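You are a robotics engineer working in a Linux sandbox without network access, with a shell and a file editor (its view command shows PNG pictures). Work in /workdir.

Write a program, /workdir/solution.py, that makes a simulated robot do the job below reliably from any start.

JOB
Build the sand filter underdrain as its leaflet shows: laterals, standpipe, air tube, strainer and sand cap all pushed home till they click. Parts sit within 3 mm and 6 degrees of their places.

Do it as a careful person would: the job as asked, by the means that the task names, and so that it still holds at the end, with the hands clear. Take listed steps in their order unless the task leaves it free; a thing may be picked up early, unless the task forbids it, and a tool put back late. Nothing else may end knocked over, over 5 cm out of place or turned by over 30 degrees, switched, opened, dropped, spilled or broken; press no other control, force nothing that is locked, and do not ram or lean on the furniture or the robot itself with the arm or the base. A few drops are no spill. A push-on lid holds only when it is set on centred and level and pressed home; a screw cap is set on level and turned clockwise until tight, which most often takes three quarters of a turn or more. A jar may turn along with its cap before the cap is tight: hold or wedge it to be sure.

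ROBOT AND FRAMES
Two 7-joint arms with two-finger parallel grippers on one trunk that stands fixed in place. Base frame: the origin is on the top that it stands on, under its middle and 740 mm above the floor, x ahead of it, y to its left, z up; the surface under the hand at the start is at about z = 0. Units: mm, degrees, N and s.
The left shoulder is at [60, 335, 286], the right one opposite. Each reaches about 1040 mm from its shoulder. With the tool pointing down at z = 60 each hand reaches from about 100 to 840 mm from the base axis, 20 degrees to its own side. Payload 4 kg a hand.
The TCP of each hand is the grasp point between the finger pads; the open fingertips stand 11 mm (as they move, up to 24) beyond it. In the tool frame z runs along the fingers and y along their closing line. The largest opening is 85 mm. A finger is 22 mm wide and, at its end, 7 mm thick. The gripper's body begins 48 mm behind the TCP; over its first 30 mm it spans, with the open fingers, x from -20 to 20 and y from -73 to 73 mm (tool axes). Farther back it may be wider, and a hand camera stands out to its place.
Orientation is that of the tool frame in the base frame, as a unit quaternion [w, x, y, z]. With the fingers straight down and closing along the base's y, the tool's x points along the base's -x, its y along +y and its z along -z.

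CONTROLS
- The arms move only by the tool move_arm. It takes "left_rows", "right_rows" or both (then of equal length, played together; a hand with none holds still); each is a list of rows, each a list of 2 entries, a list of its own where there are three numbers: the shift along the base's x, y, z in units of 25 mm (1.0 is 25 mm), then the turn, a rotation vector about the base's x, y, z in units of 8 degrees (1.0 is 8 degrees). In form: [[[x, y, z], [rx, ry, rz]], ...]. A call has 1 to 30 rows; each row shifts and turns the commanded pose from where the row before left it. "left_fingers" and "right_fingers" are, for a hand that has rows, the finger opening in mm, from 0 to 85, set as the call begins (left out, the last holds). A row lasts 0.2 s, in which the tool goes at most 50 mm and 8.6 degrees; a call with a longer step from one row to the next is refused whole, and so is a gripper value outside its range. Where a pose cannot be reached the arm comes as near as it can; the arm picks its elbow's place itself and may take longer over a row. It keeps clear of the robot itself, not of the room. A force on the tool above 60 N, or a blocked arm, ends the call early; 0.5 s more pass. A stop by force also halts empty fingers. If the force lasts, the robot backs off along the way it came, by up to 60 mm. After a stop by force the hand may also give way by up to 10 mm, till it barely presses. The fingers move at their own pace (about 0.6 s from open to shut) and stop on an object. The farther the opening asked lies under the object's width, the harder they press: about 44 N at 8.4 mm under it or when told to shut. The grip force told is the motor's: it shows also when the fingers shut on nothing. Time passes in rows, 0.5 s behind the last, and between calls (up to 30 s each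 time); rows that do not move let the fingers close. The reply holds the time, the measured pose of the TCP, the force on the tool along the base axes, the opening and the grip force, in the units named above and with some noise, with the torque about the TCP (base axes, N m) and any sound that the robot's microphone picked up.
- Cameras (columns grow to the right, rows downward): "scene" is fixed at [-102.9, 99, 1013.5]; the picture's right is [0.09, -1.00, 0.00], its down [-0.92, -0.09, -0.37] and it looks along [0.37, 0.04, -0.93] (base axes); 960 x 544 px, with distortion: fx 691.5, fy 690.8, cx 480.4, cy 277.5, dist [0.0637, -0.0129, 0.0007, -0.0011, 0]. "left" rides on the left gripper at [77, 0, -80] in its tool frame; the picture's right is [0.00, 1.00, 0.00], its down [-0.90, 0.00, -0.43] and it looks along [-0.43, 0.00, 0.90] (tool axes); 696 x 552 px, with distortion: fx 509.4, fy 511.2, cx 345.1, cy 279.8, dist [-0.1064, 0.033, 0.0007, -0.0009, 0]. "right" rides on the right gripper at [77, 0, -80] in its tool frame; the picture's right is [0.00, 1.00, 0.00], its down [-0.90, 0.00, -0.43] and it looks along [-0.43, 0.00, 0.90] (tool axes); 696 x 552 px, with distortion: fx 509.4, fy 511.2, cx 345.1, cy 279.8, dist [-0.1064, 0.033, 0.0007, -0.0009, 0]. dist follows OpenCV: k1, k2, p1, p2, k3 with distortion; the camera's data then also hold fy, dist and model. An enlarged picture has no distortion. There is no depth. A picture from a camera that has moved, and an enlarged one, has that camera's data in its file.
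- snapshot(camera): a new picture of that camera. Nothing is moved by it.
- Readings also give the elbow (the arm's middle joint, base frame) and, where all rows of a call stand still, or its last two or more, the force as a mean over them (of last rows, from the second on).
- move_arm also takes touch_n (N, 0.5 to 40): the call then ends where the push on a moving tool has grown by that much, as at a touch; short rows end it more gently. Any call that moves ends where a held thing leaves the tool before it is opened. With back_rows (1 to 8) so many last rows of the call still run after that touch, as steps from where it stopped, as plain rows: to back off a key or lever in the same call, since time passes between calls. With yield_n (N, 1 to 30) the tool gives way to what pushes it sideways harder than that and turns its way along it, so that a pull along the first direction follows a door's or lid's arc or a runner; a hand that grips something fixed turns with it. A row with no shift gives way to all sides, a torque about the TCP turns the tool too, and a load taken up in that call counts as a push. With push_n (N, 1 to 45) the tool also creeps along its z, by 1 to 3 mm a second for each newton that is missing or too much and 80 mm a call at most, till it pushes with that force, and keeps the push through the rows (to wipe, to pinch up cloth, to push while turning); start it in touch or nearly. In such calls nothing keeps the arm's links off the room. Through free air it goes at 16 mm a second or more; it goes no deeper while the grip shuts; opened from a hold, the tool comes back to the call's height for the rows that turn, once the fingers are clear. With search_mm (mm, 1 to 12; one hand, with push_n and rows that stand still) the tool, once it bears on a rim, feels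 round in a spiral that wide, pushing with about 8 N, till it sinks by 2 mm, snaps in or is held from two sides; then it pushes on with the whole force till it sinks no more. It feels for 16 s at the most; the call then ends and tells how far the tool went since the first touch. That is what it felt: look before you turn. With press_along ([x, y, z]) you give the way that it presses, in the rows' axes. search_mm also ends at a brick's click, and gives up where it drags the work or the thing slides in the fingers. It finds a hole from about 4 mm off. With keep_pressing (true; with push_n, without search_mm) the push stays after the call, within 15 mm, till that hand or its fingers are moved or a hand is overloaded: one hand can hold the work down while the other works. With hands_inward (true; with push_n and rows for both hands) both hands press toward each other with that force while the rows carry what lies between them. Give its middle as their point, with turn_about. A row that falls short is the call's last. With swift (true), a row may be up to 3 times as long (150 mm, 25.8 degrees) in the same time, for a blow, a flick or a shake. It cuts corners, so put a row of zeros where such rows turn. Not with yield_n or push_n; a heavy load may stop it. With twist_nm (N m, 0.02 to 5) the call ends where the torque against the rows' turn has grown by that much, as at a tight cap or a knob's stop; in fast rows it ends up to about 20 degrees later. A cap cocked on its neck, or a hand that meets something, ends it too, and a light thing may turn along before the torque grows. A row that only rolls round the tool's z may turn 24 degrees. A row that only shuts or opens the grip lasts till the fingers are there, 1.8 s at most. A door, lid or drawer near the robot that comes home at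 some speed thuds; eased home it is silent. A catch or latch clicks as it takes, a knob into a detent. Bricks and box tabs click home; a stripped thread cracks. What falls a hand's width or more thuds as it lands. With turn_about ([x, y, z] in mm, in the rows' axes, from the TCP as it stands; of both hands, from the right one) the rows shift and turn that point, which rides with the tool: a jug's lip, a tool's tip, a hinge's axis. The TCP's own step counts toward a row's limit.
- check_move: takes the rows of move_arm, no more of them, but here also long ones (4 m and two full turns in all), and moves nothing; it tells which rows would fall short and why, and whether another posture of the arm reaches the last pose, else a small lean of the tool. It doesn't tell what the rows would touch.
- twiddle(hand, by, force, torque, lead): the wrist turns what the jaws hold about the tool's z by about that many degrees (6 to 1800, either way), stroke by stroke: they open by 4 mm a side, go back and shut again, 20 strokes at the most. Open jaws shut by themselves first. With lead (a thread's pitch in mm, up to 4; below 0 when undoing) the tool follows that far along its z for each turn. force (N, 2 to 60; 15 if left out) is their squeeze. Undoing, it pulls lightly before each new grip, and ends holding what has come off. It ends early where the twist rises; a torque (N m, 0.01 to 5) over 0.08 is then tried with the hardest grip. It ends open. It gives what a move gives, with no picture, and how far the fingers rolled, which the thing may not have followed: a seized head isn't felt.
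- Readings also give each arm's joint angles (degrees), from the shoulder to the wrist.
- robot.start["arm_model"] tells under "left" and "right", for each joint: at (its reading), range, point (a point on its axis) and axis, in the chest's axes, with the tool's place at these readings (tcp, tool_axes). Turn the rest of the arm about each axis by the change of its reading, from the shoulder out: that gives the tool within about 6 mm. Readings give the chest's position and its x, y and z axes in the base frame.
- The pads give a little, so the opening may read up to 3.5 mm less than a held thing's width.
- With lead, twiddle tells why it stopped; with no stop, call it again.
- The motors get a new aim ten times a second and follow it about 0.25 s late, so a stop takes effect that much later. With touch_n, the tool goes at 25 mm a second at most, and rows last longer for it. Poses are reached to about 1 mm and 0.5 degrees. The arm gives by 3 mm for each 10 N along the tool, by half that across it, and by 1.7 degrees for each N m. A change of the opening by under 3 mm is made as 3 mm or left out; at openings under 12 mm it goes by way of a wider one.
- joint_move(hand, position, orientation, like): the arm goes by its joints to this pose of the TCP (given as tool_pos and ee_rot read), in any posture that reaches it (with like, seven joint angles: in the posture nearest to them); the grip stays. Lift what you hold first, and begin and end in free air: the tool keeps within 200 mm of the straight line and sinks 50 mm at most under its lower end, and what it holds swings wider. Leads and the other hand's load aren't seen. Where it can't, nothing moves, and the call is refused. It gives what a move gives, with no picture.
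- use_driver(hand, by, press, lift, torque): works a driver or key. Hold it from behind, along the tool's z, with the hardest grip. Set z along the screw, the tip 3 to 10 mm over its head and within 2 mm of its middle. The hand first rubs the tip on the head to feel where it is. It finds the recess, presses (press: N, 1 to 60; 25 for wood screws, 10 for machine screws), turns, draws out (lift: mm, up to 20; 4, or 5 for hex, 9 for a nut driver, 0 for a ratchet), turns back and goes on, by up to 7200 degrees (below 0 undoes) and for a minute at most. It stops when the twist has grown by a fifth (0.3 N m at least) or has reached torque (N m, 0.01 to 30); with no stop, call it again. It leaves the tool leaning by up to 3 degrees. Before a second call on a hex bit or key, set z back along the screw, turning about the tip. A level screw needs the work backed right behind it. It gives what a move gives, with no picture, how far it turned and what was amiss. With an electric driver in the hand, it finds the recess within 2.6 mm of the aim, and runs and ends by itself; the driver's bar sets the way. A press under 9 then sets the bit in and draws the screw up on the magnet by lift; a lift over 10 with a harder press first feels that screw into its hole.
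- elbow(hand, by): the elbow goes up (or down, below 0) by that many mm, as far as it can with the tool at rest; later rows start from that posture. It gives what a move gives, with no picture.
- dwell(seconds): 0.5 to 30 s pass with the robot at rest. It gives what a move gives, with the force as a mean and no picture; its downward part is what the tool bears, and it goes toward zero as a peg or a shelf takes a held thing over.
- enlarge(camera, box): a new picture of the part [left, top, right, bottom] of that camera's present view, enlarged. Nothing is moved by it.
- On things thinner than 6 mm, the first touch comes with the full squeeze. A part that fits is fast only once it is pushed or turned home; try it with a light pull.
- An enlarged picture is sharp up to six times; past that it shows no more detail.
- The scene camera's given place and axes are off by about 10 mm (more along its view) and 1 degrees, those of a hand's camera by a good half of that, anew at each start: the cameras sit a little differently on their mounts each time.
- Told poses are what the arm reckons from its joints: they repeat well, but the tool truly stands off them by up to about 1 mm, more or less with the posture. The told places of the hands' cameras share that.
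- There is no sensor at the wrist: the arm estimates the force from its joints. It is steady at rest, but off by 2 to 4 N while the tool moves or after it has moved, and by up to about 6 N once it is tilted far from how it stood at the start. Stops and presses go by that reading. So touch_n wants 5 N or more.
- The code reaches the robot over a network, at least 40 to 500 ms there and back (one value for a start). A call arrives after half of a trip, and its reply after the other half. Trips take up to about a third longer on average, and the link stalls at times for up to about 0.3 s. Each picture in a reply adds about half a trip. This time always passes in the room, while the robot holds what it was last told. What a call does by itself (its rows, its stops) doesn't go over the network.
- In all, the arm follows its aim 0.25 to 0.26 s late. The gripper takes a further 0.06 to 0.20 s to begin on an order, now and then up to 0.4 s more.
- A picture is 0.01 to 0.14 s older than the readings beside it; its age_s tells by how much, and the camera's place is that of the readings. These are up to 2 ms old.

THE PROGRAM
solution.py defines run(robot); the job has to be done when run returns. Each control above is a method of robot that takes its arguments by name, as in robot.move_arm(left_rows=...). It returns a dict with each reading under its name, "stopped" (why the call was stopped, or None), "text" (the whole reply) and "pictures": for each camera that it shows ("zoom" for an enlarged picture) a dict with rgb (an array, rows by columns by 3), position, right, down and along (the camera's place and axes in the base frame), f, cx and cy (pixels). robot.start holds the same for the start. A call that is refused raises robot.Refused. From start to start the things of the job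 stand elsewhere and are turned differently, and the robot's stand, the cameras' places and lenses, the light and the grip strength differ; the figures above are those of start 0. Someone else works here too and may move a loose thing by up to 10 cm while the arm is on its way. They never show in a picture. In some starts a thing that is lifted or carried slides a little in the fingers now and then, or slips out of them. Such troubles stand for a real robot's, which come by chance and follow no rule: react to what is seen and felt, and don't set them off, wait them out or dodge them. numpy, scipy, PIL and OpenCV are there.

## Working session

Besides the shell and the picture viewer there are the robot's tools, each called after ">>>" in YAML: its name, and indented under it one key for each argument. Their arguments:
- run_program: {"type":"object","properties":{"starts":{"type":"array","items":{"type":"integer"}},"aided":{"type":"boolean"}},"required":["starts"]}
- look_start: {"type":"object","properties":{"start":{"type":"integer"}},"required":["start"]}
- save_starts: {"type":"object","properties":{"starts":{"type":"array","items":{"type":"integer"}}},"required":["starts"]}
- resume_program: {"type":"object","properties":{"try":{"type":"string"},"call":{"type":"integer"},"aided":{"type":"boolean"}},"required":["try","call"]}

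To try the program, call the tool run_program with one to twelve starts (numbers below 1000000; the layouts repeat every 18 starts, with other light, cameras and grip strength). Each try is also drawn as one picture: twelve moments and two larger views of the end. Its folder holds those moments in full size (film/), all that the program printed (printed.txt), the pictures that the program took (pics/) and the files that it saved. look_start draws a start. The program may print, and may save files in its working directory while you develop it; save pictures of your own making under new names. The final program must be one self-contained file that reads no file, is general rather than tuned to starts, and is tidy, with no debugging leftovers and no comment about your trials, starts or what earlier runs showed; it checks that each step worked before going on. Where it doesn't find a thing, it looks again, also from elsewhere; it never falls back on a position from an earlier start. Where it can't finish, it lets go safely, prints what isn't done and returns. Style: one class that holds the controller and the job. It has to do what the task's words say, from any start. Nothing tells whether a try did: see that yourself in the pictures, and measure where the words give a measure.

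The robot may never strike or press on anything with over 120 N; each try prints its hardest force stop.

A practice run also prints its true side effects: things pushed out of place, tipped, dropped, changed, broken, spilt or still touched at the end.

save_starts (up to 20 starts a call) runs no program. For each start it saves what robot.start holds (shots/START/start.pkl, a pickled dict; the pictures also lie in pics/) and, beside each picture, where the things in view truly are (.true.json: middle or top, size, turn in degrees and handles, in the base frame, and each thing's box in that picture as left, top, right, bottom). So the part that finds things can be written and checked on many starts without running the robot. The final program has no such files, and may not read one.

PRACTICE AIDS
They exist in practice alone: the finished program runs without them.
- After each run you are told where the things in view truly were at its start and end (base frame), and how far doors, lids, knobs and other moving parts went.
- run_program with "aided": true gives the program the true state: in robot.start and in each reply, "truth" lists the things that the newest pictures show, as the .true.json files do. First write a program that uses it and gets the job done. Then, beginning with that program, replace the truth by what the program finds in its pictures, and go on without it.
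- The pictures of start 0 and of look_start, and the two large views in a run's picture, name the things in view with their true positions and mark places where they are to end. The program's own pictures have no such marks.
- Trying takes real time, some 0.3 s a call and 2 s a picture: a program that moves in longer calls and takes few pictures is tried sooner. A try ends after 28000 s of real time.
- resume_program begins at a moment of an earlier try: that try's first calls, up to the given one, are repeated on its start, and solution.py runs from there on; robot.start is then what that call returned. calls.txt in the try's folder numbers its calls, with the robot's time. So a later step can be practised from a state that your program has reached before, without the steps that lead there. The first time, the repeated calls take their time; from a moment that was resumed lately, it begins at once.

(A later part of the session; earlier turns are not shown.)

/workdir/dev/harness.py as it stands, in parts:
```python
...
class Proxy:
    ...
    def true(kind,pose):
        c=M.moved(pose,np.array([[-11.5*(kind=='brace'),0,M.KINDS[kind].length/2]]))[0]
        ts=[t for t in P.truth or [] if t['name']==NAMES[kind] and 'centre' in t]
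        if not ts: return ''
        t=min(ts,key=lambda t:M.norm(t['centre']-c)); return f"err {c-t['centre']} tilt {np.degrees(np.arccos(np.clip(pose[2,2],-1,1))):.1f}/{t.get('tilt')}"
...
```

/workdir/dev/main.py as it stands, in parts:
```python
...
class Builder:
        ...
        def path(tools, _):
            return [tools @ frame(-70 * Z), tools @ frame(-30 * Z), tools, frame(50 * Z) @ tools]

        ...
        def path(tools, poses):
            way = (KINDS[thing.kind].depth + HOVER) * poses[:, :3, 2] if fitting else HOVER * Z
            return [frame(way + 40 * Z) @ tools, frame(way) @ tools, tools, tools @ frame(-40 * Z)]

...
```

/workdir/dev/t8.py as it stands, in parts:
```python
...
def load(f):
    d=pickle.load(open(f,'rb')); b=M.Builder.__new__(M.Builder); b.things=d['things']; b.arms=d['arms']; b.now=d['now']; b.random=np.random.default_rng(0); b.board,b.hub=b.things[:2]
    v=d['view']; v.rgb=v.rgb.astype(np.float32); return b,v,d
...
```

```bash
cd /workdir; cat src/40_sight.py src/45_find.py
```

```text
    # ------------------------------------------------------------------ pictures

    @staticmethod
    def camera_pose(picture):
        axes = np.array([picture["right"], picture["down"], picture["along"]]).T
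        return frame(picture["position"], Rotation.from_matrix(axes).as_matrix())

    def view_of(self, hand, picture):
        """A picture with its lens, and the balls of the robot that may hide things in it."""
        fingers = hand_balls(self.now[hand + "_width"])
        fingers = fingers[fingers[:, 2] > -65]
        centres, radii = self.arm_balls(OTHER[hand], self.joints(OTHER[hand])[None],
                                        self.carried_balls(OTHER[hand]))
        screens = np.r_[np.c_[moved(self.tool(hand), fingers[:, :3]), fingers[:, 3] + 2],
                        np.c_[centres[0], radii]]
        return Record(hand=hand, rgb=np.asarray(picture["rgb"], np.float32), screens=screens,
                      told=self.camera_pose(picture), centre=(picture["cx"], picture["cy"]),
                      focal=(picture["f"], picture.get("fy", picture["f"])),
                      lens=picture.get("dist", np.zeros(5)))

    def snapshot(self, hand):
        self.command("dwell", seconds=0.5)
        return self.view_of(hand, self.robot.snapshot(camera=hand)["pictures"][hand])

    def enlarged(self, view, points):
        """A sharper picture of these points, while the camera stands as it did for the view."""
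        size = np.array(view.rgb.shape[1::-1])
        pixels = self.project(view, points).clip(0, size)
        half = size / 2 * np.clip((np.ptp(pixels, axis=0) / size).max(), 0.2, 0.95)
        middle = ((pixels.min(0) + pixels.max(0)) / 2).clip(half, size - half)
        box = np.r_[middle - half, middle + half].astype(int).tolist()
        return self.view_of(view.hand, self.robot.enlarge(camera=view.hand, box=box)["pictures"]["zoom"])

    def eye(self, view):
        return view.told @ self.arms[view.hand].correction

    def project(self, view, points):
        seen = moved(inv(self.eye(view)), points)
        x, y = np.moveaxis(seen[..., :2] / seen[..., 2:].clip(1), -1, 0).clip(-1.5, 1.5)
        k1, k2, p1, p2, k3 = view.lens
        r2 = x * x + y * y
        gain = 1 + r2 * (k1 + r2 * (k2 + r2 * k3))
        return np.stack([x * gain + 2 * p1 * x * y + p2 * (r2 + 2 * x * x),
                         y * gain + 2 * p2 * x * y + p1 * (r2 + 2 * y * y)], -1) * view.focal + view.centre

    def in_sight(self, view, points, solids=()):
        """Which points lie in the picture, hidden neither by the robot nor by the solids."""
        eye, pixels = self.eye(view)[:3, 3], self.project(view, points)
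        seen = ((pixels > 4) & (pixels < np.array(view.rgb.shape[1::-1]) - 5)).all(1)
        rays, depth = unit(points - eye), norm(points - eye, axis=1)[:, None]
        offsets = view.screens[:, :3] - eye
        along = (rays @ offsets.T).clip(0, depth)
        miss = (offsets ** 2).sum(1) - along * (2 * rays @ offsets.T - along)
        seen &= (miss > view.screens[:, 3] ** 2).all(1)
        if len(solids) and seen.any():
            back = np.geomspace(2, min(depth.min() * 0.7, 330), 44)[:, None]
            samples = points[seen, None] - back * rays[seen, None]
            seen[seen] = distance(solids, samples, 0).min(1) > -0.6
        return seen

    # ------------------------------------------------------------------ fitting outlines

    @staticmethod
    def outline(shape, eye, spacing, fine):
        """Points along the edges that show from the eye, and the edges' directions.

        Creases count only between faces that look wider than fine.
        """
        points, ways, lines = [], [], list(shape.lines)
        for offset, section in shape.turned:
            section, centre = np.array(section, float), offset * X
            faces = (np.roll(section, -1, axis=0) - section)[:, ::-1] * (1, -1)
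            away, bearing = np.hypot(*(eye - centre)[:2]), np.arctan2(*(eye - centre)[1::-1])
            for k, (radius, height) in enumerate(section):
                if radius == 0:
                    continue
                angles = np.linspace(0, 2 * np.pi, int(6.3 * radius / spacing) + 8, endpoint=False)
                toward = unit(np.c_[away * np.cos(angles - bearing) - radius,
                                    np.full(len(angles), eye[2] - height)])
                before, after = toward @ faces[k - 1], toward @ faces[k]
                sharp = unit(faces[k - 1]) @ unit(faces[k]) < 0.78
                angles = angles[(before * after < 0) | sharp & (np.minimum(before, after) > fine)]
                outward = np.c_[np.cos(angles), np.sin(angles), 0 * angles]
                points.append(centre + radius * outward + height * Z)
                ways.append(np.cross(Z, outward))
                if faces[k, 0] > 2:
                    grazing = radius - faces[k, 1] / faces[k, 0] * (eye[2] - height)
                    for side in (-1, 1) if abs(grazing) < away else ():
                        outward = turn(Z, np.degrees(bearing + side * np.arccos(grazing / away))) @ X
                        lines.append([centre + r * outward + z * Z
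                                      for r, z in (section[k], section[(k + 1) % len(section)])])
        for radius, height in shape.stripes if fine < 0.8 else ():
            outward = turn(Z, np.arange(0, 360, 115 * spacing / radius)) @ X
            outward = outward[outward @ unit(eye - height * Z) > 0.4]
            points.append(radius * outward + height * Z)
            ways.append(np.cross(Z, outward))
        for a, b in np.array(lines, float):
            count = int(norm(b - a) / spacing + 0.7)
            points.append(a + np.outer((np.arange(count) + 0.5) / max(count, 1), b - a))
            ways.append(np.tile(unit(b - a), (count, 1)))
        points, ways = np.concatenate(points), np.concatenate(ways)
        rays = points[:, None] + np.arange(1.5, 70, 1.3)[:, None] * unit(eye - points)[:, None]
        shows = distance(shape.solids, rays, 0).min(1) > -0.6
        return points[shows], ways[shows]

    @staticmethod
    def contrast(image, pixels, normals, step, count):
        """The strength of edges along each normal, count steps to either side of its pixel."""
        image = cv2.GaussianBlur(image, None, 0.4 * step) if step > 1.5 else image
        across = np.arange(-count, count + 1)[:, None] * step * normals[:, None]
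        along = (normals[:, None, ::-1] * (1, -1)) * max(step, 1.2)
        profile = sum(cv2.remap(image, (pixels[:, None] + across + k * along).astype(np.float32),
                                None, cv2.INTER_LINEAR, borderMode=cv2.BORDER_REPLICATE)
                      for k in (-1, 0, 1)) / 3
        slope = gaussian_filter1d(profile, 1.1, axis=1, order=1, mode="nearest")
        grey = slope.mean(2, keepdims=True)
        strength = np.sqrt(grey[..., 0] ** 2 + 2 * ((slope - grey) ** 2).sum(2))
        return strength / (profile.mean((1, 2))[:, None] + 30) / FAINT_EDGE

    def fit(self, view, shape, pose, spread, pivot=None, solids=(), focus=None):
        """The pose near a guess that lays a shape's outline on the picture's edges.

        spread: how far the guess may be off, along and about the pivot's axes. focus: the span
        of the part's length that counts. The result tells what share of the outline is in
        sight and what share of that lies on edges, or is None if too little shows.
        """
        low, high = focus or (0, shape.length)
        middle = moved(pose, Z[None] * (low + high) / 2)[0]
        pivot = frame(middle) if pivot is None else pivot
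        scale = view.focal[0] / norm(self.eye(view)[:3, 3] - middle)
        grain = max(1, 0.13 * scale)
        spacing = max(3 * grain / scale, shape.radius / 30, (high - low) / 100)
        state, spread, image = np.zeros(6), np.array(spread, float), view.rgb
        if shape.grooves:
            size = 2 * int(0.7 * shape.grooves * scale + 1.5) + 1
            image = cv2.morphologyEx(image, cv2.MORPH_CLOSE, np.ones((size, size)))

        def posed(state):
            return pivot @ screw(state * spread) @ inv(pivot) @ pose

        for stage, width in enumerate((1, 0.3, 0, 0, 0, 0)):
            if stage < 3:
                edges = []
                for member, place in shape.members or [(shape, np.eye(4))]:
                    eye = (inv(posed(state) @ place) @ self.eye(view))[:3, 3]
                    points, ways = self.outline(member, eye, spacing, 2.5 * grain / scale)
                    edges.append((moved(place, points), ways @ place[:3, :3].T))
                points, ways = map(np.concatenate, zip(*edges))
                seen = (points[:, 2] >= low - 0.1) & (points[:, 2] <= high + 0.1)
                whole = seen.sum()
                seen &= self.in_sight(view, moved(posed(state), points), solids)
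                if seen.sum() < 15:
                    return None
                points, ways = points[seen], ways[seen]
            pixels = self.project(view, moved(posed(state), points))
            normals = unit(self.project(view, moved(posed(state), points + 0.1 * ways)) - pixels)
            normals = normals[:, ::-1] * (1, -1)
            nudged = self.project(view, moved(posed(state + 0.01 * np.eye(6)), points))
            rates = ((nudged - pixels) * normals).sum(2).T / 0.01
            if width:
                reach = 2.5 * width * np.percentile(norm(rates, axis=1), 80) + 4 * grain
                step = max(grain, reach / 36)
                table = self.contrast(image, pixels, normals, step, int(reach / step))
                state = self.best_overlay(table, rates / step, state, width)
                continue
            table = self.contrast(image, pixels, normals, 0.7 * grain, 8)
            left, middle, right = table[:, :-2], table[:, 1:-1], table[:, 2:]
            offsets = np.arange(-7, 8) + (right - left) / (4 * middle - 2 * left - 2 * right).clip(1e-6)
            merit = middle ** 2 / (1 + middle ** 2) * ((middle > left) & (middle >= right))
            pick = np.arange(len(table)), np.argmax(merit * np.exp(-(offsets / 4) ** 2), axis=1)
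            offsets, merit = 0.7 * grain * offsets[pick].clip(-8, 8), merit[pick]
            weights = merit / (1 + (offsets / (grain * (1.2 if stage < 4 else 0.7))) ** 2)
            weights *= 80 / max(len(weights), 40) / grain ** 2
            normal = (rates.T * weights) @ rates + np.eye(6)
            state = state + np.linalg.solve(normal, rates.T @ (weights * offsets) - state)
        hits = merit * np.exp(-(offsets / (1.5 * grain)) ** 2)
        return Record(pose=posed(state), share=hits.mean(), shown=len(hits) / whole,
                      evidence=(hits - 0.45).sum() * spacing, view=view, points=points,
                      normals=normals, marks=(pixels * normals).sum(1) + offsets, weights=weights)

    def best_overlay(self, table, rates, state, width):
        """A random search, narrowing as it goes, for the state that meets the most edges."""
        table = table ** 2 / (2 + table ** 2)
        rows, middle = np.arange(len(table)), table.shape[1] // 2
        mean, scatter = np.zeros(6), np.eye(6) * width ** 2
        for _ in range(7):
            draws = self.random.multivariate_normal(mean, scatter, 700, method="cholesky")
            blur = 0.2 * np.sqrt(((rates @ scatter) * rates).sum(1).mean()) + 0.3
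            index = np.rint(draws @ rates.T + middle).astype(int).clip(0, 2 * middle)
            merit = gaussian_filter1d(table, blur, axis=1)[rows, index].mean(1)
            best = np.argsort(0.004 * ((state + draws) ** 2).sum(1) - merit)[:35]
            mean = draws[best].mean(0)
            scatter = 0.85 * np.cov(draws[best].T) + 0.1 * scatter
        return state + mean

    def calibrate(self, hand, fits):
        """Finds how the camera truly sits on the hand, from fits of the hub; gives the hub's pose."""
        arm, guess = self.arms[hand], upright(fits[0].pose)
        spread = np.r_[6, 6, 6, 1, 1, 1, 20, 20, 0.4, 0.2, 0.2, 5, [0.35] * 3 * len(fits)]

        def misfit(state):
            steps = state * spread
            arm.correction, errors = screw(steps[:6]), [state]
            for fit, stray in zip(fits, steps[12:].reshape(-1, 3)):
                pixels = self.project(fit.view, moved(guess @ screw(steps[6:12]), fit.points) + stray)
                errors.append(((pixels * fit.normals).sum(1) - fit.marks) * np.sqrt(fit.weights))
            return np.concatenate(errors)

        steps = least_squares(misfit, np.zeros(len(spread))).x * spread
        arm.correction = screw(steps[:6])
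        return guess @ screw(steps[6:12])

    # ------------------------------------------------------------------ finding things

    def chart(self, view):
        """The table from above as colours against the board's wood, and where it can be seen."""
        points = CHART.reshape(-1, 3)
        room = STAND if self.board.pose is None else self.room
        clear = self.in_sight(view, points) & (distance(room, points, 5) > 3)
        pixels = self.project(view, CHART).astype(np.float32)
        colours = np.log(8 + cv2.remap(cv2.GaussianBlur(view.rgb, None, 0.8), pixels, None,
                                       cv2.INTER_LINEAR))
        clear = clear.reshape(CHART.shape[:2])
        board = self.board.pose if self.board.pose is not None else frame(MIDDLE)
        wood = clear & (np.abs(moved(inv(board), CHART)[..., :2]) < (130, 220)).all(2)
        if wood.sum() > 3000 or self.arms[view.hand].wood is None:
            self.arms[view.hand].wood = np.median(colours[wood if wood.any() else clear], axis=0)
        red, green, blue = np.moveaxis(colours - self.arms[view.hand].wood, -1, 0)
        return Record(view=view, clear=clear, tints=np.dstack([red - green, blue - green, green]))

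    def floor(self, point):
        """The height of the board or the table at a point."""
        if self.board.pose is None:
            return 0
        return BOARD_TOP * (np.abs(moved(inv(self.board.pose), point[None])[0, :2]) < BOARD_HALF).all()

    @staticmethod
    def resting(kind, tilt):
        """The pose of a part that stands (0), lies (90) or is upside down (180) at the origin."""
        shape = KINDS[kind]
        height = shape.radius if tilt == 90 else shape.length / 2
        return frame(height * Z, turn(Y, tilt)) @ frame(-shape.length / 2 * Z)

    def patches(self, chart, kind):
        """Where a kind's colour shows in its shape, best first, each with the poses to try."""
        shape, eye = KINDS[kind], self.eye(chart.view)[:3, 3]
        low, high = np.array(shape.colour).T
        tinted = ((chart.tints > low) & (chart.tints < high)).all(2).astype(np.float32)
        for thing in self.things:
            if thing.pose is not None and thing.kind != "board" and kind != "board":
                for pose, size in self.solids_of(thing.kind, thing.pose):
                    corners = moved(pose, CORNERS * np.add(size[:3], 1.5)) - eye
                    shadow = eye + corners * (CHART[0, 0, 2] - eye[2]) / corners[:, 2:].clip(None, -1)
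                    cells = ((shadow - CHART[0, 0])[:, 1::-1] / CELL).round().astype(np.int32)
                    cv2.fillConvexPoly(tinted, cv2.convexHull(cells), 0)
        tinted[~chart.clear] = 0.25
        half = int(max(np.hypot(shape.length / 2, shape.radius), 45) / CELL) + 8
        cells = np.moveaxis(np.mgrid[-half:half + 1, -half:half + 1, :1], 0, -1)[:, :, 0] * CELL
        maps = []
        for tilt in shape.rests:
            rest = self.resting(kind, tilt)
            height = moved(rest, shape.length / 2 * Z[None])[0, 2]
            shrink = (eye[2] - BOARD_TOP - height) / (eye[2] - CHART[0, 0, 2])
            away = distance(self.solids_of(kind, rest), cells * shrink + (height - 0.5) * Z, 20)
            solid = distance([(p, (*s[:4], 0)) for p, s in self.solids_of(kind, rest)],
                             cells * shrink + (height - 0.5) * Z, 20)
            inside = (solid if tilt == 90 or kind == "cap" else away) <= 0
            around = (solid > 5) & (solid < 13)
            stencil = (inside / inside.sum() - 0.7 * around / around.sum()).astype(np.float32)
            yaws = {"board": range(-30, 31, 3), "hub": range(-30, 30, 6), "brace": range(0, 360, 10)}.get(
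                kind, np.arange(0, 180, min(15, 550 / max(shape.length, 1))) if tilt == 90 else [0])
            scores = np.array([cv2.filter2D(tinted, -1, cv2.warpAffine(
                stencil, cv2.getRotationMatrix2D((half, half), float(yaw), 1), stencil.shape),
                borderType=cv2.BORDER_CONSTANT) for yaw in yaws])
            maps.append((rest, height, scores.max(0), np.take(yaws, scores.argmax(0))))
        best = np.max([scores for _, _, scores, _ in maps], axis=0)
        rows, columns = np.indices(best.shape)
        while best.max() > 0.35:
            peak = np.unravel_index(best.argmax(), best.shape)
            near = np.hypot(rows - peak[0], columns - peak[1]) * CELL < max(25, shape.radius * 1.5)
            poses = []
            for rest, height, scores, yaws in maps:
                cell = np.unravel_index(np.argmax(scores * near), best.shape)
                height += self.floor(CHART[cell]) + shape.raised
                place = eye + (CHART[cell] - eye) * (eye[2] - height) / (eye[2] - CHART[cell][2])
                place[2] = self.floor(place) + shape.raised
                if shape.raised and shape.width:
                    axis = self.part_balls(kind, frame(place, turn(Z, yaws[cell])) @ rest)[:, :3] - 3 * Z
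                    cradled = distance(self.solids_of("board", self.board.pose)[2:], axis, 9).min() < 5
                    place[2] -= 0 if cradled else shape.raised
                twins = shape.twins if rest[2, 2] ** 2 < 0.5 or kind == "hub" else [0]
                poses += [frame(place, turn(Z, yaws[cell] + twin)) @ rest for twin in twins]
            best[near] = 0
            yield poses

    def settle(self, view, thing, poses, slack=1.0):
        """The best fit of a thing near any of the poses, as they are or propped up on something."""
        shape, solids = KINDS[thing.kind], self.neighbours(thing)
        yaw = np.clip(300 / max(shape.length, 2 * shape.radius), 1, 10)
        spread = np.array([4 * slack, 4 * slack, 0.5, 0.5, 0.5, yaw * slack])
        fits = [self.fit(view, shape, pose, spread, solids=solids) for pose in poses]
        flat = max(filter(None, fits), key=lambda fit: fit.evidence, default=None)
        if not shape.width or flat and flat.share > 0.8:
            return flat
        for pose in poses:
            middle = frame(moved(pose, shape.length / 2 * Z[None])[0])
            local = (inv(self.board.pose) @ middle)[:2, 3]
            side = np.argmax(np.abs(local) - BOARD_HALF)
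            outward = self.board.pose[:3, side] * np.sign(local[side])
            at_edge = abs(abs(local[side]) - BOARD_HALF[side]) < 45 and shape.length <= 50
            for tilt in (0, 10, 25) if at_edge else (0,):
                tipped = middle @ spin(np.cross(Z, outward), tilt) @ inv(middle) @ pose
                fit = self.fit(view, shape, tipped, spread + (0, 0, 4, 5, 5, 0), solids=solids)
                if fit:
                    fit.evidence -= 0.15 * abs(fit.evidence) + 3
                    fits.append(fit)
        return max(filter(None, fits), key=lambda fit: fit.evidence, default=None)

    def close_up(self, view, kind, pose, margin):
        shape = KINDS[kind]
        size = np.array([shape.radius, shape.radius, shape.length / 2]) + margin
        return self.enlarged(view, moved(pose, CORNERS * size + shape.length / 2 * Z))

    def search(self, chart, thing):
        """Looks for a lost thing all over a chart."""
        shape = KINDS[thing.kind]
        for _, poses in zip(range(4), self.patches(chart, thing.kind)):
            view = self.close_up(chart.view, thing.kind, poses[0], 22) if shape.width else chart.view
            fit = self.settle(view, thing, poses, 1 if shape.width else 2)
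            if fit and fit.share > 0.55 and fit.shown > 0.5:
                return self.put(thing, fit.pose)

    def search_seats(self, hand, thing):
        """Looks whether a part that is nowhere on the table has slipped into its seat."""
        shape = KINDS[thing.kind]
        for seat in self.free_seats(thing.kind):
            pose = self.hub.pose @ seat
            middle = moved(pose, shape.length / 2 * Z[None])[0]
            if self.aim_camera(hand, middle, 280, range(0, 360, 30), SLANTS + (0, -35)):
                view = self.close_up(self.snapshot(hand), thing.kind, pose, 15)
                fit = self.fit(view, shape, pose, (2, 2, 2, 1.5, 1.5, 1.5), solids=self.neighbours(thing))
                if fit and fit.share > 0.6 and fit.shown > 0.3:
                    thing.seat, thing.pose, thing.home = seat, pose, not shape.clicks
                    return
        raise Trouble(f"the {thing.kind} is not to be seen")

    def put(self, thing, pose):
        """Notes a thing's pose, and that of all that goes with it."""
        thing.pose = pose
        if thing is self.board:
            self.room = STAND + [(pose @ local, size) for local, size in SURROUNDINGS]
        for fitted in self.fitted() if thing is self.hub else ():
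            fitted.pose = pose @ fitted.seat

    def fitted(self, kinds=KINDS):
        return [thing for thing in self.things if thing.seat is not None and thing.kind in kinds]

    def assembly(self, kinds=KINDS):
        """The hub with what has been fitted to it, as one shape."""
        members = [(KINDS[thing.kind], thing.seat) for thing in self.fitted(kinds)]
        return Record(members=members, length=70, radius=51,
                      grooves=max(member.grooves for member, _ in members))

    def track(self, view):
        """Follows the known things in a picture, and forgets those that are no longer there."""
        for thing in self.things:
            if thing.pose is None or thing.seat is not None and thing is not self.hub:
                continue
            shape = self.assembly() if thing is self.hub else KINDS[thing.kind]
            solids = self.neighbours(thing)
            fit = self.fit(view, shape, thing.pose, (3, 3, 0.3, 0.2, 0.2, 1.5), solids=solids)
            if fit and fit.shown > 0.3 and fit.share < 0.6:
                if KINDS[thing.kind].width:
                    fit = self.settle(self.close_up(view, thing.kind, thing.pose, 15), thing, [thing.pose])
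                else:
                    fit = self.fit(view, shape, thing.pose, (12, 12, 0.3, 0.2, 0.2, 4), solids=solids)
            if fit and fit.shown > 0.3:
                if fit.share < 0.45:
                    thing.pose = None
                elif not KINDS[thing.kind].width:
                    self.put(thing, upright(fit.pose))
                elif norm((fit.pose - thing.pose)[:3, 3]) > 2.5:
                    self.put(thing, fit.pose)

    def overviews(self, hand):
        """Pictures of the table from one viewpoint after another."""
        self.rest(OTHER[hand])
        for target, slant, reach in VIEWPOINTS:
            if self.aim_camera(hand, np.array(target), reach, (0, 20, -20), SLANTS + slant):
                yield self.snapshot(hand)

    def look_over(self, hand):
        """Brings the places of all things up to date, looking on while one is missing."""
        for view in self.overviews(hand):
            self.track(view)
            chart = self.chart(view)
            for thing in self.things:
                if thing.pose is None and thing.grip is None:
                    self.search(chart, thing)
            if all(thing.pose is not None or thing.grip is not None for thing in self.things):
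                break
        if self.hub.pose is None or self.board.pose is None:
            raise Trouble("the board with the hub is not to be seen")

    def get_bearings(self, hand):
        """Finds the board and the hub, and calibrates a hand's camera by them."""
        for view in self.overviews(hand):
            for thing in (self.board, self.hub):
                chart = self.chart(view)
                if thing.pose is None:
                    self.search(chart, thing)
            if self.board.pose is not None and self.hub.pose is not None:
                break
        else:
            raise Trouble("the board with the hub is not to be seen")
        views, top = [view], self.hub.pose[:3, 3] + 45 * Z
        for heading, slant, offset in HUB_VIEWS:
            if self.aim_camera(hand, top + offset, 200, heading + np.array([0, 15, -15]), SLANTS + slant):
                views.append(self.snapshot(hand))
        for spread in ((7, 7, 10, 1, 1, 2), (1.5, 1.5, 1.5, 0.5, 0.5, 0.5)):
            fits = [self.fit(view, KINDS["hub"], self.hub.pose, spread) for view in views]
            fits = [fit for fit in fits if fit and fit.share > 0.45]
            if len(fits) < 2:
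                raise Trouble(f"the {hand} camera cannot be calibrated")
            self.put(self.hub, self.calibrate(hand, fits))
```

```bash
cd /workdir; cat src/50_plan.py src/60_job.py
```

```text
    # ------------------------------------------------------------------ choosing grips

    @staticmethod
    def same_poses(kind, pose):
        """The poses of a part that cannot be told from this one."""
        if kind == "brace":
            return pose[None]
        ends = [pose] + [pose @ frame(KINDS[kind].length * Z, turn(X, 180))] * (kind == "air tube")
        return np.concatenate([end @ spin(Z, np.degrees(np.arctan2(-end[2, 1], -end[2, 0]))
                                          + np.arange(0, 360, 15)) for end in ends])

    @staticmethod
    def tool_poses(grips, width):
        """The penalties of these grips, and the tool's poses in the part's frame."""
        penalties, tips = map(np.array, zip(*grips))
        return penalties, tips @ frame(-finger_reach(width) * Z)

    def reaches(self, hand, thing, poses, grips, path, balls=None):
        """All ways to have a hand at one of the poses with one of the grips, with their costs.

        path gives, for the tool's poses there and the part's, the poses to be passed.
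        """
        pose, grip = (v.ravel() for v in np.indices((len(poses), len(grips))))
        tools = poses[pose] @ grips[grip]
        keep = (np.abs(tools[:, 2, 1]) < 0.75) & (tools[:, 2, 2] < 0.1)
        pose, grip, tools = pose[keep], grip[keep], tools[keep]
        balls = hand_balls(KINDS[thing.kind].width, FINGER_PLAY) if balls is None else balls
        index, track, cost = self.stations(hand, np.stack(path(tools, poses[pose]), 1), balls,
                                           self.solids(thing), self.rest_posture(OTHER[hand]))
        return Record(hand=hand, goal=pose[index], pose=poses[pose[index]], choice=grip[index],
                      grip=grips[grip[index]], track=track, cost=cost + 60 * np.abs(tools[index, 2, 1]))

    def takings(self, hand, thing, poses, grips):
        def path(tools, _):
            return [tools @ frame(-70 * Z), tools @ frame(-30 * Z), tools, frame(50 * Z) @ tools]

        return self.reaches(hand, thing, poses, grips, path)

    def givings(self, hand, thing, poses, grips, fitting):
        def path(tools, poses):
            way = (KINDS[thing.kind].depth + HOVER) * poses[:, :3, 2] if fitting else HOVER * Z
            return [frame(way + 40 * Z) @ tools, frame(way) @ tools, tools, tools @ frame(-40 * Z)]

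        ways = self.reaches(hand, thing, poses, grips, path)
        if fitting and KINDS[thing.kind].clicks:
            ways.cost += 4 * self.weakness(ways)
        return ways

    def pushings(self, hand, thing):
        """The ways to press the fingertips on the rear end of a part in its seat."""
        def path(tools, poses):
            behind_it = frame((CATCH_ZONE + HOVER) * poses[:, :3, 2]) @ tools
            return [frame(40 * Z) @ behind_it, behind_it, tools]

        shape = KINDS[thing.kind]
        penalties, grips = self.tool_poses(shape.pushes, shape.push_width)
        ways = self.reaches(hand, thing, self.same_poses(thing.kind, thing.pose), grips, path,
                            hand_balls(shape.push_width))
        ways.cost += penalties[ways.choice] + 20 * self.weakness(ways)
        return ways

    def weakness(self, ways):
        """By how much the wrist falls short of the hardest push in each of these ways."""
        if not len(ways.cost):
            return 0
        return (HARDEST_PUSH - self.strength(ways.hand, ways.track[:, 2], ways.pose[:, :3, 2])).clip(0)

    def carries(self, hand, thing, starts, goals, fitting, penalties=0):
        """The ways to pick a thing up at any of the starts, costed up to the best of the goals."""
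        shape = KINDS[thing.kind]
        grip_penalties, grips = self.tool_poses(
            [*shape.grips, *(() if fitting else shape.turning_grips)], shape.width)
        take = self.takings(hand, thing, starts, grips)
        used = np.unique(take.choice)
        give = self.givings(hand, thing, goals, grips[used], fitting)
        onward = self.effort(take.track[:, -1], give.track[:, 0]) + give.cost
        onward += np.broadcast_to(penalties, len(goals))[give.goal]
        onward[take.choice[:, None] != used[give.choice]] = np.inf
        take.cost += grip_penalties[take.choice] + onward.min(1, initial=np.inf)
        return take

    def choose(self, options, backed=False):
        """The cheapest of all these ways from where the arms are, or None.

        backed: the other hand is to hold the hub meanwhile, if it can.
        Ways like those that have gone wrong time after time are avoided.
        """
        choices = []
        for ways in options:
            cost = ways.cost + 0.5 * self.effort(self.joints(ways.hand), ways.track[:, 0])[0]
            for hand, posture in self.shunned if self.setbacks > 1 else ():
                cost += 200 * (hand == ways.hand) * np.exp(-self.effort(posture, ways.track[:, 0])[0] / 20)
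            for k in np.argsort(cost)[:8]:
                hold = self.holding(OTHER[ways.hand], ways.track[k, 2]) if backed else None
                choices.append(Record(
                    hand=ways.hand, pose=ways.pose[k], grip=ways.grip[k], posture=ways.track[k, 0],
                    hold=hold, cost=cost[k] + 200 * (backed and not hold)))
                if hold or not backed:
                    break
        best = min((c for c in choices if c.cost < np.inf), key=lambda c: c.cost, default=None)
        if best:
            self.chosen = best.hand, best.posture
        return best

    def holding(self, hand, other):
        """How a hand can press on the hub's ring, beside the other arm in that posture."""
        rotations = np.array([turn(Z, yaw) @ turn(Y, 180 + lean)
                              for yaw in range(0, 360, 20) for lean in (0, 15, -15, 28, -28)])
        heights = KINDS["hub"].length + 11 * np.abs(rotations[:, 2, 0])
        tools = (frame(self.hub.pose[:3, 3] + np.outer(heights, Z), rotations)
                 @ frame(-finger_reach(RIM_WIDTH) * Z))
        paths = np.stack([frame(45 * Z) @ tools, frame(4 * Z) @ tools], 1)
        index, track, cost = self.stations(hand, paths, hand_balls(RIM_WIDTH), self.solids(), other)
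        if not len(index):
            return None
        cost += self.effort(self.joints(hand), track[:, 0])[0] + 80 * np.abs(rotations[index, 2, 0])
        return Record(posture=track[np.argmin(cost), 0], tool=tools[index[np.argmin(cost)]])

    def clearance(self, kind, poses, solids, limit):
        """The free space round a part in each of the poses."""
        balls = self.part_balls(kind, np.eye(4))
        return (distance(solids, moved(poses, balls[:, :3]), balls[:, 3] + limit) - balls[:, 3]).min(1)

    def star(self):
        """The space that the laterals need."""
        return [block((0, 180), (-14, 14), (-60, 70), self.hub.pose @ spin(Z, a)) for a in BRANCHES]

    def free_seats(self, kind):
        taken = [thing.seat for thing in self.fitted([kind])]
        return [seat for seat in KINDS[kind].seats if not any(seat is other for other in taken)]

    def fitting_poses(self, thing):
        """The poses of a part in all those of its seats that nothing loose is in the way of."""
        shape, poses = KINDS[thing.kind], [np.zeros((0, 4, 4))]
        loose = [solid for other in self.parts
                 if other is not thing and other.seat is None and other.pose is not None
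                 for solid in self.solids_of(other.kind, other.pose)]
        for seat in self.free_seats(thing.kind):
            way = self.hub.pose @ seat @ frame(np.outer([0, shape.depth + HOVER], Z))
            if self.clearance(thing.kind, way, loose, 5).min() > 1:
                poses.append(self.same_poses(thing.kind, way[0]))
        return np.concatenate(poses)

    def parking_poses(self, thing):
        """Free places on the board from which a part can be fitted later, with their costs."""
        shape = KINDS[thing.kind]
        spots = moved(self.board.pose, np.mgrid[-120:121:20, -270:271:20, :1].reshape(3, -1).T)
        obstacles = self.star() + self.neighbours(thing)[1:]
        poses, room = [], []
        for tilt in shape.rests[:2]:
            grid = (frame(spots[:, None], turn(Z, np.arange(0, 360, 30))) @ self.resting(thing.kind, tilt))
            gaps = self.clearance(thing.kind, grid.reshape(-1, 4, 4), obstacles, 45).reshape(len(spots), -1)
            for _ in range(5):
                best = np.argmax(gaps.mean(1) + gaps.max(1) - 0.03 * norm(spots - MIDDLE, axis=1))
                poses += list(grid[best, gaps[best] > 10])
                room += list(gaps[best, gaps[best] > 10])
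                gaps[norm(spots - spots[best], axis=1) < 70] = -100
        poses, cost = np.reshape(poses, (-1, 4, 4)), np.full(len(poses), 400.0)
        seats = np.concatenate([self.same_poses(thing.kind, self.hub.pose @ seat)
                                for seat in self.free_seats(thing.kind)])
        for hand in OTHER:
            ways = self.carries(hand, thing, poses, seats, True)
            np.minimum.at(cost, ways.goal, ways.cost)
        return poses, cost - 3 * np.array(room)

    # ------------------------------------------------------------------ handling parts

    def force(self, hand):
        return np.array(self.now[hand + "_force"], float)

    def check_load(self, hand):
        thing = self.arms[hand].load
        if self.now[hand + "_width"] < KINDS[thing.kind].width - 4.5:
            self.set_fingers(hand, KINDS[thing.kind].width + FINGER_PLAY)
            self.arms[hand].load = thing.grip = None
            raise Trouble(f"the {thing.kind} is not in the fingers")

    def ease_to(self, hand, goal):
        """Goes to a pose among the things, ready to stop at a touch, and settles on it."""
        stopped = self.slide(hand, goal, pace=5, touch_n=10)
        if stopped:
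            raise Trouble(f"the {hand} hand was {stopped}")
        self.command("dwell", seconds=0.5)
        if norm(between(self.tool(hand), goal)) > 0.4:
            self.slide(hand, goal)

    def take_turn(self, way, width):
        """Clears the other arm away and brings a hand to where a way begins."""
        self.hand = way.hand
        self.rest(OTHER[way.hand])
        self.set_fingers(way.hand, width)
        self.travel(way.hand, way.posture)

    def grasp(self, thing, way):
        """Looks at a part from close by, grips it and lifts it."""
        hand, shape = way.hand, KINDS[thing.kind]
        self.take_turn(way, shape.width + FINGER_PLAY)
        view = self.close_up(self.snapshot(hand), thing.kind, thing.pose, 14)
        fit = self.settle(view, thing, [way.pose], 0.7)
        if not fit or fit.share < 0.5:
            thing.pose = None
            raise Trouble(f"the {thing.kind} is not where it was")
        thing.pose = thing.origin = fit.pose
        self.slide(hand, fit.pose @ way.grip @ frame(-35 * Z))
        self.ease_to(hand, fit.pose @ way.grip)
        self.set_fingers(hand, shape.width - 10)
        self.arms[hand].load, thing.grip, thing.pose = thing, inv(self.tool(hand)) @ fit.pose, None
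        self.check_load(hand)
        if self.now[hand + "_width"] > shape.width + 2:
            self.let_go(hand)
            raise Trouble(f"the {thing.kind} sits askew in the fingers")
        self.slide(hand, frame(50 * Z) @ self.tool(hand), pace=10)
        self.check_load(hand)

    def let_go(self, hand):
        """Opens the fingers and draws them back."""
        thing = self.arms[hand].load
        self.set_fingers(hand, KINDS[thing.kind].width + FINGER_PLAY)
        self.arms[hand].load, thing.grip, thing.pose = None, None, self.tool(hand) @ thing.grip
        self.slide(hand, self.tool(hand) @ frame(-40 * Z), pace=8)

    def measure_grip(self, hand, view):
        """Finds how the part sits in the fingers now: turned between the pads, or slid as well."""
        self.check_load(hand)
        thing, tool = self.arms[hand].load, self.tool(hand)
        shape, place = KINDS[thing.kind], inv(thing.grip)[2, 3]
        focus = (0, place + 15) if shape.length > 60 else None
        pads = tool @ frame(moved(thing.grip, place * Z[None])[0])
        shift = 0.4 if shape.width < 10 else 1.5    # a thin part's distance cannot be seen
        fits = [self.fit(view, shape, tool @ thing.grip, spread, pads, focus=focus)
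                for spread in ((shift, 0.7, shift, 0.5, 3, 0.5), (5, 1, 5, 1.5, 7, 1.5))]
        shares = [fit.share - doubt if fit else 0 for fit, doubt in zip(fits, (0, 0.05))]
        if max(shares) < 0.5:
            raise Trouble(f"the {thing.kind} is not to be made out in the fingers")
        thing.grip = inv(tool) @ fits[np.argmax(shares)].pose

    def measure_seat(self, kind, view):
        """Finds where the hub, or the top of the pipe and the tube, stand before this camera."""
        high = KINDS[kind].seats[0][2, 3] > 100
        shape = self.assembly(["standpipe", "air tube"] if high else ["hub"])
        solids, load = self.neighbours(self.board), self.arms[view.hand].load
        if load:
            solids += self.solids_of(kind, self.tool(view.hand) @ load.grip)
        for scale in (1, 3):
            fit = self.fit(view, shape, self.hub.pose, np.multiply((1.5, 1.5, 1, 0.2, 0.2, 1), scale),
                           solids=solids, focus=(220, 300) if high else None)
            if fit and fit.share > 0.5:
                return self.put(self.hub, fit.pose)

    def line_up(self, hand, seat, nudge=(0, 0)):
        """Brings the held part onto its seat's axis, just short of it; gives the tool's pose at home."""
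        thing, home = self.arms[hand].load, self.hub.pose @ seat
        if thing.kind != "brace":
            across = unit(np.cross((self.tool(hand) @ thing.grip)[:3, 1], home[:3, 2]))
            home[:3, :2] = np.c_[across, np.cross(home[:3, 2], across)]
        home = home @ frame((*nudge, 0))
        self.ease_to(hand, home @ frame((KINDS[thing.kind].depth + HOVER) * Z) @ inv(thing.grip))
        return home @ inv(thing.grip)

    def drive(self, hand, home, axis, depth, limit):
        """Goes along an axis to the tool's pose at home, in short steps, and pushes with up to limit.

        The held part's tip is kept on the axis till it is in its seat. The arm yields askew to
        a push, so each step then undoes that drift. Ends with the arm relaxed, and tells how
        far short of home it has stayed and how hard it has pushed.
        """
        start, unloaded, load = self.tool(hand), self.force(hand), self.arms[hand].load
        tip = load.grip[:, 3] if load else (0, 0, 0, 1)
        limit = min(limit, self.strength(hand, self.joints(hand)[None], axis[None])[0])
        ordered, line, self.clicked = np.zeros(6), home, False
        for _ in range(40):
            pose, push = self.tool(hand), (self.force(hand) - unloaded) @ axis
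            short = (pose - home)[:3, 3] @ axis
            if self.clicked or push > (limit if short < CATCH_ZONE else JAM) or short < -OVERRUN:
                break
            if push < 5 and short < depth - 2:
                line = pose
            step = between(pose, line) if push > 5 else np.r_[(line - pose)[:3] @ tip, 0, 0, 0]
            pace = 8 if 14 < short < depth - 16 else 1.5 if push > limit - 8 else 2.5
            step[:3] -= axis * (step[:3] @ axis + pace)
            ordered += step
            if self.rows(hand, [step / 2] * 2):
                return short, push
        self.rows(hand, [(between(start, self.tool(hand)) - ordered) / 4] * 4)
        return short, push

    def hold_hub(self, hand, hold):
        """Presses the hub down with the fingertips, and the board with it."""
        self.set_fingers(hand, RIM_WIDTH)
        self.travel(hand, hold.posture)
        self.ease_to(hand, frame(3 * Z) @ hold.tool)
        self.rows(hand, np.zeros((6, 6)), push_n=HOLDING_PUSH, press_along=[0, 0, -1], keep_pressing=True)

    def withdraw(self, hand):
        self.rows(hand, [np.r_[8 * Z, 0, 0, 0]] * 7)

    def insert(self, hand, seat, limit):
        """Slides the held part into its seat; after a miss it looks again and tries beside it."""
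        thing = self.arms[hand].load
        shape = KINDS[thing.kind]
        for nudge in [None] + NUDGES:
            view = self.snapshot(hand)
            self.measure_grip(hand, view)
            self.measure_seat(thing.kind, view)
            home, axis = self.line_up(hand, seat, nudge or (0, 0)), (self.hub.pose @ seat)[:3, 2]
            if not nudge:
                continue
            short, _ = self.drive(hand, home, axis, shape.depth, limit)
            self.check_load(hand)
            if self.clicked or short < (CATCH_ZONE if shape.clicks else 2.5):
                return
            self.slide(hand, frame((shape.depth + HOVER - short) * axis) @ self.tool(hand), pace=5)
            if shape.width < 10 and not -3 < short - shape.depth < 1:
                thing.grip = thing.grip @ frame((shape.depth - short) * Z)
        raise Trouble(f"the {thing.kind} does not go in")

    def fit_part(self, thing):
        """Takes a part to its seat and pushes it in as far as the grip allows."""
        shape, backed = KINDS[thing.kind], thing.kind == "lateral"
        starts, goals = self.same_poses(thing.kind, thing.pose), self.fitting_poses(thing)
        way = self.choose([self.carries(hand, thing, starts, goals, True) for hand in OTHER])
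        if not way:
            return self.park(thing)
        hand = way.hand
        self.grasp(thing, way)
        way = self.choose([self.givings(hand, thing, goals, way.grip[None], True)], backed)
        if not way:
            raise Trouble(f"the {thing.kind} cannot be brought to its seat")
        self.travel(hand, way.posture)
        if way.hold:
            self.hold_hub(OTHER[hand], way.hold)
        seat = min(self.free_seats(thing.kind), key=lambda s: norm((self.hub.pose @ s - way.pose)[:3, 3]))
        self.insert(hand, seat, HARDEST_PUSH if shape.clicks and (way.hold or not backed) else JAM)
        self.let_go(hand)
        thing.seat, thing.pose, thing.home = seat, self.hub.pose @ seat, self.clicked or not shape.clicks
        if way.hold:
            self.withdraw(OTHER[hand])

    def press(self, thing):
        """Pushes a part that is in its seat with the fingertips till it clicks."""
        backed = thing.kind == "lateral"
        way = self.choose([self.pushings(hand, thing) for hand in OTHER], backed)
        if not way or backed and not way.hold:
            raise Trouble(f"the {thing.kind} cannot be reached to press it home")
        hand, contact = way.hand, inv(self.hub.pose) @ way.pose @ way.grip
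        self.take_turn(way, KINDS[thing.kind].push_width)
        if way.hold:
            self.hold_hub(OTHER[hand], way.hold)
        self.measure_seat(thing.kind, self.snapshot(hand))
        home, axis = self.hub.pose @ contact, thing.pose[:3, 2]
        behind_it = frame((CATCH_ZONE + HOVER) * axis) @ home
        self.ease_to(hand, behind_it)
        short, push = self.drive(hand, home, axis, 0, HARDEST_PUSH)
        self.slide(hand, behind_it, pace=5)
        thing.home, thing.presses = self.clicked, thing.presses + 1
        self.withdraw(hand)
        if way.hold:
            self.withdraw(OTHER[hand])
        if not thing.home and (push < JAM or short > CATCH_ZONE):
            thing.seat, thing.pose, thing.presses = None, None, 0
            raise Trouble(f"the {thing.kind} is not in its seat")

    def park(self, thing):
        """Moves a part to a better place on the board."""
        goals, penalties = self.parking_poses(thing)
        starts = self.same_poses(thing.kind, thing.pose)
        way = self.choose([self.carries(hand, thing, starts, goals, False, penalties) for hand in OTHER])
        if not way:
            raise Trouble(f"the {thing.kind} cannot be reached")
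        self.grasp(thing, way)
        self.put_down(way.hand, goals, penalties)

    def put_down(self, hand, goals, penalties):
        thing = self.arms[hand].load
        ways = self.givings(hand, thing, goals, inv(thing.grip)[None], False)
        ways.cost += penalties[ways.goal]
        way = self.choose([ways])
        if not way:
            raise Trouble(f"there is no place to put the {thing.kind} down")
        self.travel(hand, way.posture)
        with suppress(Trouble):
            self.measure_grip(hand, self.snapshot(hand))
        if not self.arms[hand].load:
            return
        goal = way.pose @ inv(thing.grip)
        if not self.slide(hand, frame(6 * Z) @ goal, pace=5, touch_n=8):
            self.slide(hand, frame(0.5 * Z) @ goal, pace=2, touch_n=6)
        self.check_load(hand)
        self.let_go(hand)

    # ------------------------------------------------------------------ the job

    def pending(self):
        """The parts that are not home, but for those that no pressing has made click."""
        return [thing for thing in self.parts if not thing.home and thing.presses < 3]

    def next_move(self):
        """Does the next thing that the leaflet asks for, or that has to come before it."""
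        self.look_over(self.hand)
        kind = self.pending()[0].kind
        due = [thing for thing in self.pending() if thing.kind == kind]
        for thing in due:
            if thing.seat is not None:
                return self.press(thing)
        for thing in self.pending() if kind == "lateral" else ():
            if (thing.pose is not None and KINDS[thing.kind].length <= 50
                    and self.clearance(thing.kind, thing.pose[None], self.star(), 30)[0] < 18):
                return self.park(thing)
        found = [thing for thing in due if thing.pose is not None]
        if not found:
            return self.search_seats(self.hand, due[0])
        self.fit_part(min(found, key=lambda thing: (
            self.clearance(kind, thing.pose[None], self.star(), 10)[0] > 5, thing.pose[0, 3])))

    def recover(self):
        """Draws the hands back from the things, and lays down what they still hold."""
        for hand, arm in self.arms.items():
            self.command("dwell", seconds=0.5)
            if arm.load:
                with suppress(Trouble):
                    self.check_load(hand)
            if self.gaps(hand, self.joints(hand)[None], self.carried_balls(hand), self.solids()).min() < 20:
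                back = Z if arm.load else unit(0.3 * Z - self.tool(hand)[:3, 2])
                self.slide(hand, frame(40 * back) @ self.tool(hand), pace=8)
        for hand, arm in self.arms.items():
            if arm.load:
                goals, penalties = self.parking_poses(arm.load)
                former = self.same_poses(arm.load.kind, arm.load.origin)
                self.rest(OTHER[hand])
                self.put_down(hand, np.r_[goals, former], np.r_[penalties, np.zeros(len(former))])

    def attempt(self, step, *arguments):
        """Does a step, and after a setback gets ready for another; tells whether it went through."""
        for action in [lambda: step(*arguments)] + [self.recover] * 3:
            self.chosen = None
            try:
                action()
                return action != self.recover
            except (Trouble, self.robot.Refused) as trouble:
                print("Setback:", trouble)
                self.shunned += filter(None, [self.chosen])
        return False

    def build(self):
        if all(any(self.attempt(self.get_bearings, hand) for _ in range(3)) for hand in OTHER):
            for _ in range(60):
                if not self.pending() or self.setbacks == 6:
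                    break
                if self.attempt(self.next_move):
                    self.setbacks, self.shunned = 0, []
                else:
                    self.setbacks += 1
        for hand in OTHER:
            self.attempt(self.rest, hand)
        undone = [thing.kind for thing in self.parts if not thing.home]
        print("Not home: " + ", ".join(undone) if undone else "The underdrain is built.")


def run(robot):
    Builder(robot).build()
```

```bash
cd /workdir; ls runs/020_start2 runs/020_start2/* | head -80; python3 - <<'E'
import json
d=json.load(open('shots/2/pics/000_scene.true.json')) if __import__('os').path.exists('shots/2/pics/000_scene.true.json') else None
print(json.dumps(d)[:5000])
E
ls shots/2 shots/2/* pics | head -40
```

```text
runs/020_start2/calls.txt
runs/020_start2/film.png
runs/020_start2/log.txt
runs/020_start2/printed.txt
runs/020_start2/solution.py

runs/020_start2:
calls.txt
dbg
film
film.png
log.txt
pics
printed.txt
solution.py

runs/020_start2/dbg:
0009_settle_board.jpg
0009_settle_hub.jpg
0012_settle_board.jpg
0055_track.jpg
0056_settle_lateral.jpg
0057_settle_lateral.jpg
0058_settle_lateral.jpg
0059_settle_lateral.jpg
0060_settle_lateral.jpg
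0061_settle_lateral.jpg
0062_settle_standpipe.jpg
0063_settle_airtube.jpg
0064_settle_brace.jpg
0065_settle_basket.jpg
0066_settle_strainer.jpg
0067_settle_cap.jpg
0073_settle_basket.jpg
0083.pkl
0091_track.jpg
0103_settle_lateral.jpg
0125.pkl
0125_align.jpg
0130.pkl
0130_align.jpg
0165_settle_lateral.jpg
0166_settle_lateral.jpg
0166_track.jpg
0177_settle_lateral.jpg
0187.pkl
0187_align.jpg
0192.pkl
0192_align.jpg
0216_track.jpg
0260_settle_lateral.jpg
0260_track.jpg
0272_settle_lateral.jpg
0291.pkl
0291_align.jpg
0296.pkl
0296_align.jpg
0327_settle_lateral.jpg
0328_settle_lateral.jpg
0328_track.jpg
0336_settle_lateral.jpg
0358.pkl
0358_align.jpg
0363.pkl
0363_align.jpg
0393_settle_lateral.jpg
0393_track.jpg
0403_settle_lateral.jpg
0425.pkl
0425_align.jpg
0430.pkl
0430_align.jpg
0461_track.jpg
0470_settle_lateral.jpg
0492.pkl
0492_align.jpg
0497.pkl
0497_align.jpg
0534_track.jpg
0545_settle_standpipe.jpg
{"time_s": 0.0, "things": [{"name": "tube brace", "centre": [163.0, -125.0, 15.0], "size": [41.0, 64.0, 12.0], "yaw": 69.0, "tilt": 0, "foot_top_z": [9.0, 21.0], "box": [627, 350, 659, 397]}, {"name": "diffuser basket", "centre": [144.0, 11.0, 34.0], "size": [53.0, 50.0, 50.0], "yaw": -167.0, "tilt": 0, "foot_top_z": [9.0, 59.0], "box": [527, 358, 569, 404]}, {"name": "slotted lateral", "centre": [162.0, 302.0, 27.0], "size": [28.0, 28.0, 124.0], "yaw": 0.0, "tilt": 90, "foot_top_z": [11.0, 43.0], "box": [286, 363, 378, 384]}, {"name": "slotted lateral", "centre": [214.0, 302.0, 27.0], "size": [28.0, 28.0, 124.0], "yaw": 0.0, "tilt": 90, "foot_top_z": [11.0, 43.0], "box": [286, 327, 380, 347]}, {"name": "slotted lateral", "centre": [266.0, 302.0, 27.0], "size": [28.0, 28.0, 124.0], "yaw": 0.0, "tilt": 90, "foot_top_z": [11.0, 43.0], "box": [291, 292, 381, 312]}, {"name":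 "slotted lateral", "centre": [318.0, 302.0, 27.0], "size": [28.0, 28.0, 124.0], "yaw": 0.0, "tilt": 90, "foot_top_z": [11.0, 43.0], "box": [294, 259, 383, 279]}, {"name": "slotted lateral", "centre": [370.0, 302.0, 27.0], "size": [28.0, 28.0, 124.0], "yaw": 0.0, "tilt": 90, "foot_top_z": [11.0, 43.0], "box": [298, 227, 385, 246]}, {"name": "slotted lateral", "centre": [422.0, 302.0, 27.0], "size": [28.0, 28.0, 124.0], "yaw": 0.0, "tilt": 90, "foot_top_z": [11.0, 43.0], "box": [301, 197, 386, 216]}, {"name": "grey standpipe", "centre": [270.0, -222.0, 31.0], "size": [39.0, 39.0, 240.0], "yaw": -90.0, "tilt": 90, "foot_top_z": [9.0, 53.0], "box": [686, 216, 734, 381]}, {"name": "air tube", "centre": [439.0, -116.0, 27.0], "size": [8.0, 8.0, 232.0], "yaw": 180.0, "tilt": 90, "foot_top_z": [22.0, 32.0], "box": [545, 191, 700, 198]}, {"name": "air strainer", "centre": [98.0, 80.0, 8.0], "size": [16.0, 16.0, 26.0], "yaw": 135.0, "tilt": 90, "foot_top_z": [-3.0, 19.0], "box": [485, 412, 507, 434]}, {"name": "sand cap", "centre": [391.0, -145.0, 18.0], "size": [40.0, 40.0, 18.0], "yaw": 54.0, "tilt": 0, "foot_top_z": [9.0, 27.0], "box": [629, 210, 658, 240]}, {"name": "underdrain leaflet", "centre": [569.0, -40.0, 133.0], "size": [420.0, 193.0, 265.0], "yaw": -90.0, "tilt": 0, "foot_top_z": [0.0, 265.0], "box": [423, -4, 741, 185]}, {"name": "underdrain hub", "centre": [270.0, 60.0, 44.0], "size": [88.0, 102.0, 70.0], "yaw": -90.0, "tilt": 0, "foot_top_z": [9.0, 79.0], "box": [476, 258, 541, 333]}, {"name": "vacuum head leaflet", "centre": [569.0, 390.0, 133.0], "size": [420.0, 193.0, 265.0], "yaw": -90.0, "tilt": 0, "foot_top_z": [0.0, 265.0], "box": [93, -7, 430, 188]}, {"name": "underdrain board", "centre": [290.0, 60.0, 14.0], "size": [620.0, 330.0, 27.0], "yaw": -90.0, "tilt":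 0, "foot_top_z": [0.0, 27.0], "box": [285, 189, 739, 406]}]}
shots/2/start.pkl

pics:
a.png
m0.png
m1.png

shots/2:
pics
start.pkl

shots/2/pics:
000_left.json
000_left.png
000_left.true.json
000_right.json
000_right.png
000_right.true.json
000_scene.json
000_scene.png
000_scene.true.json
```

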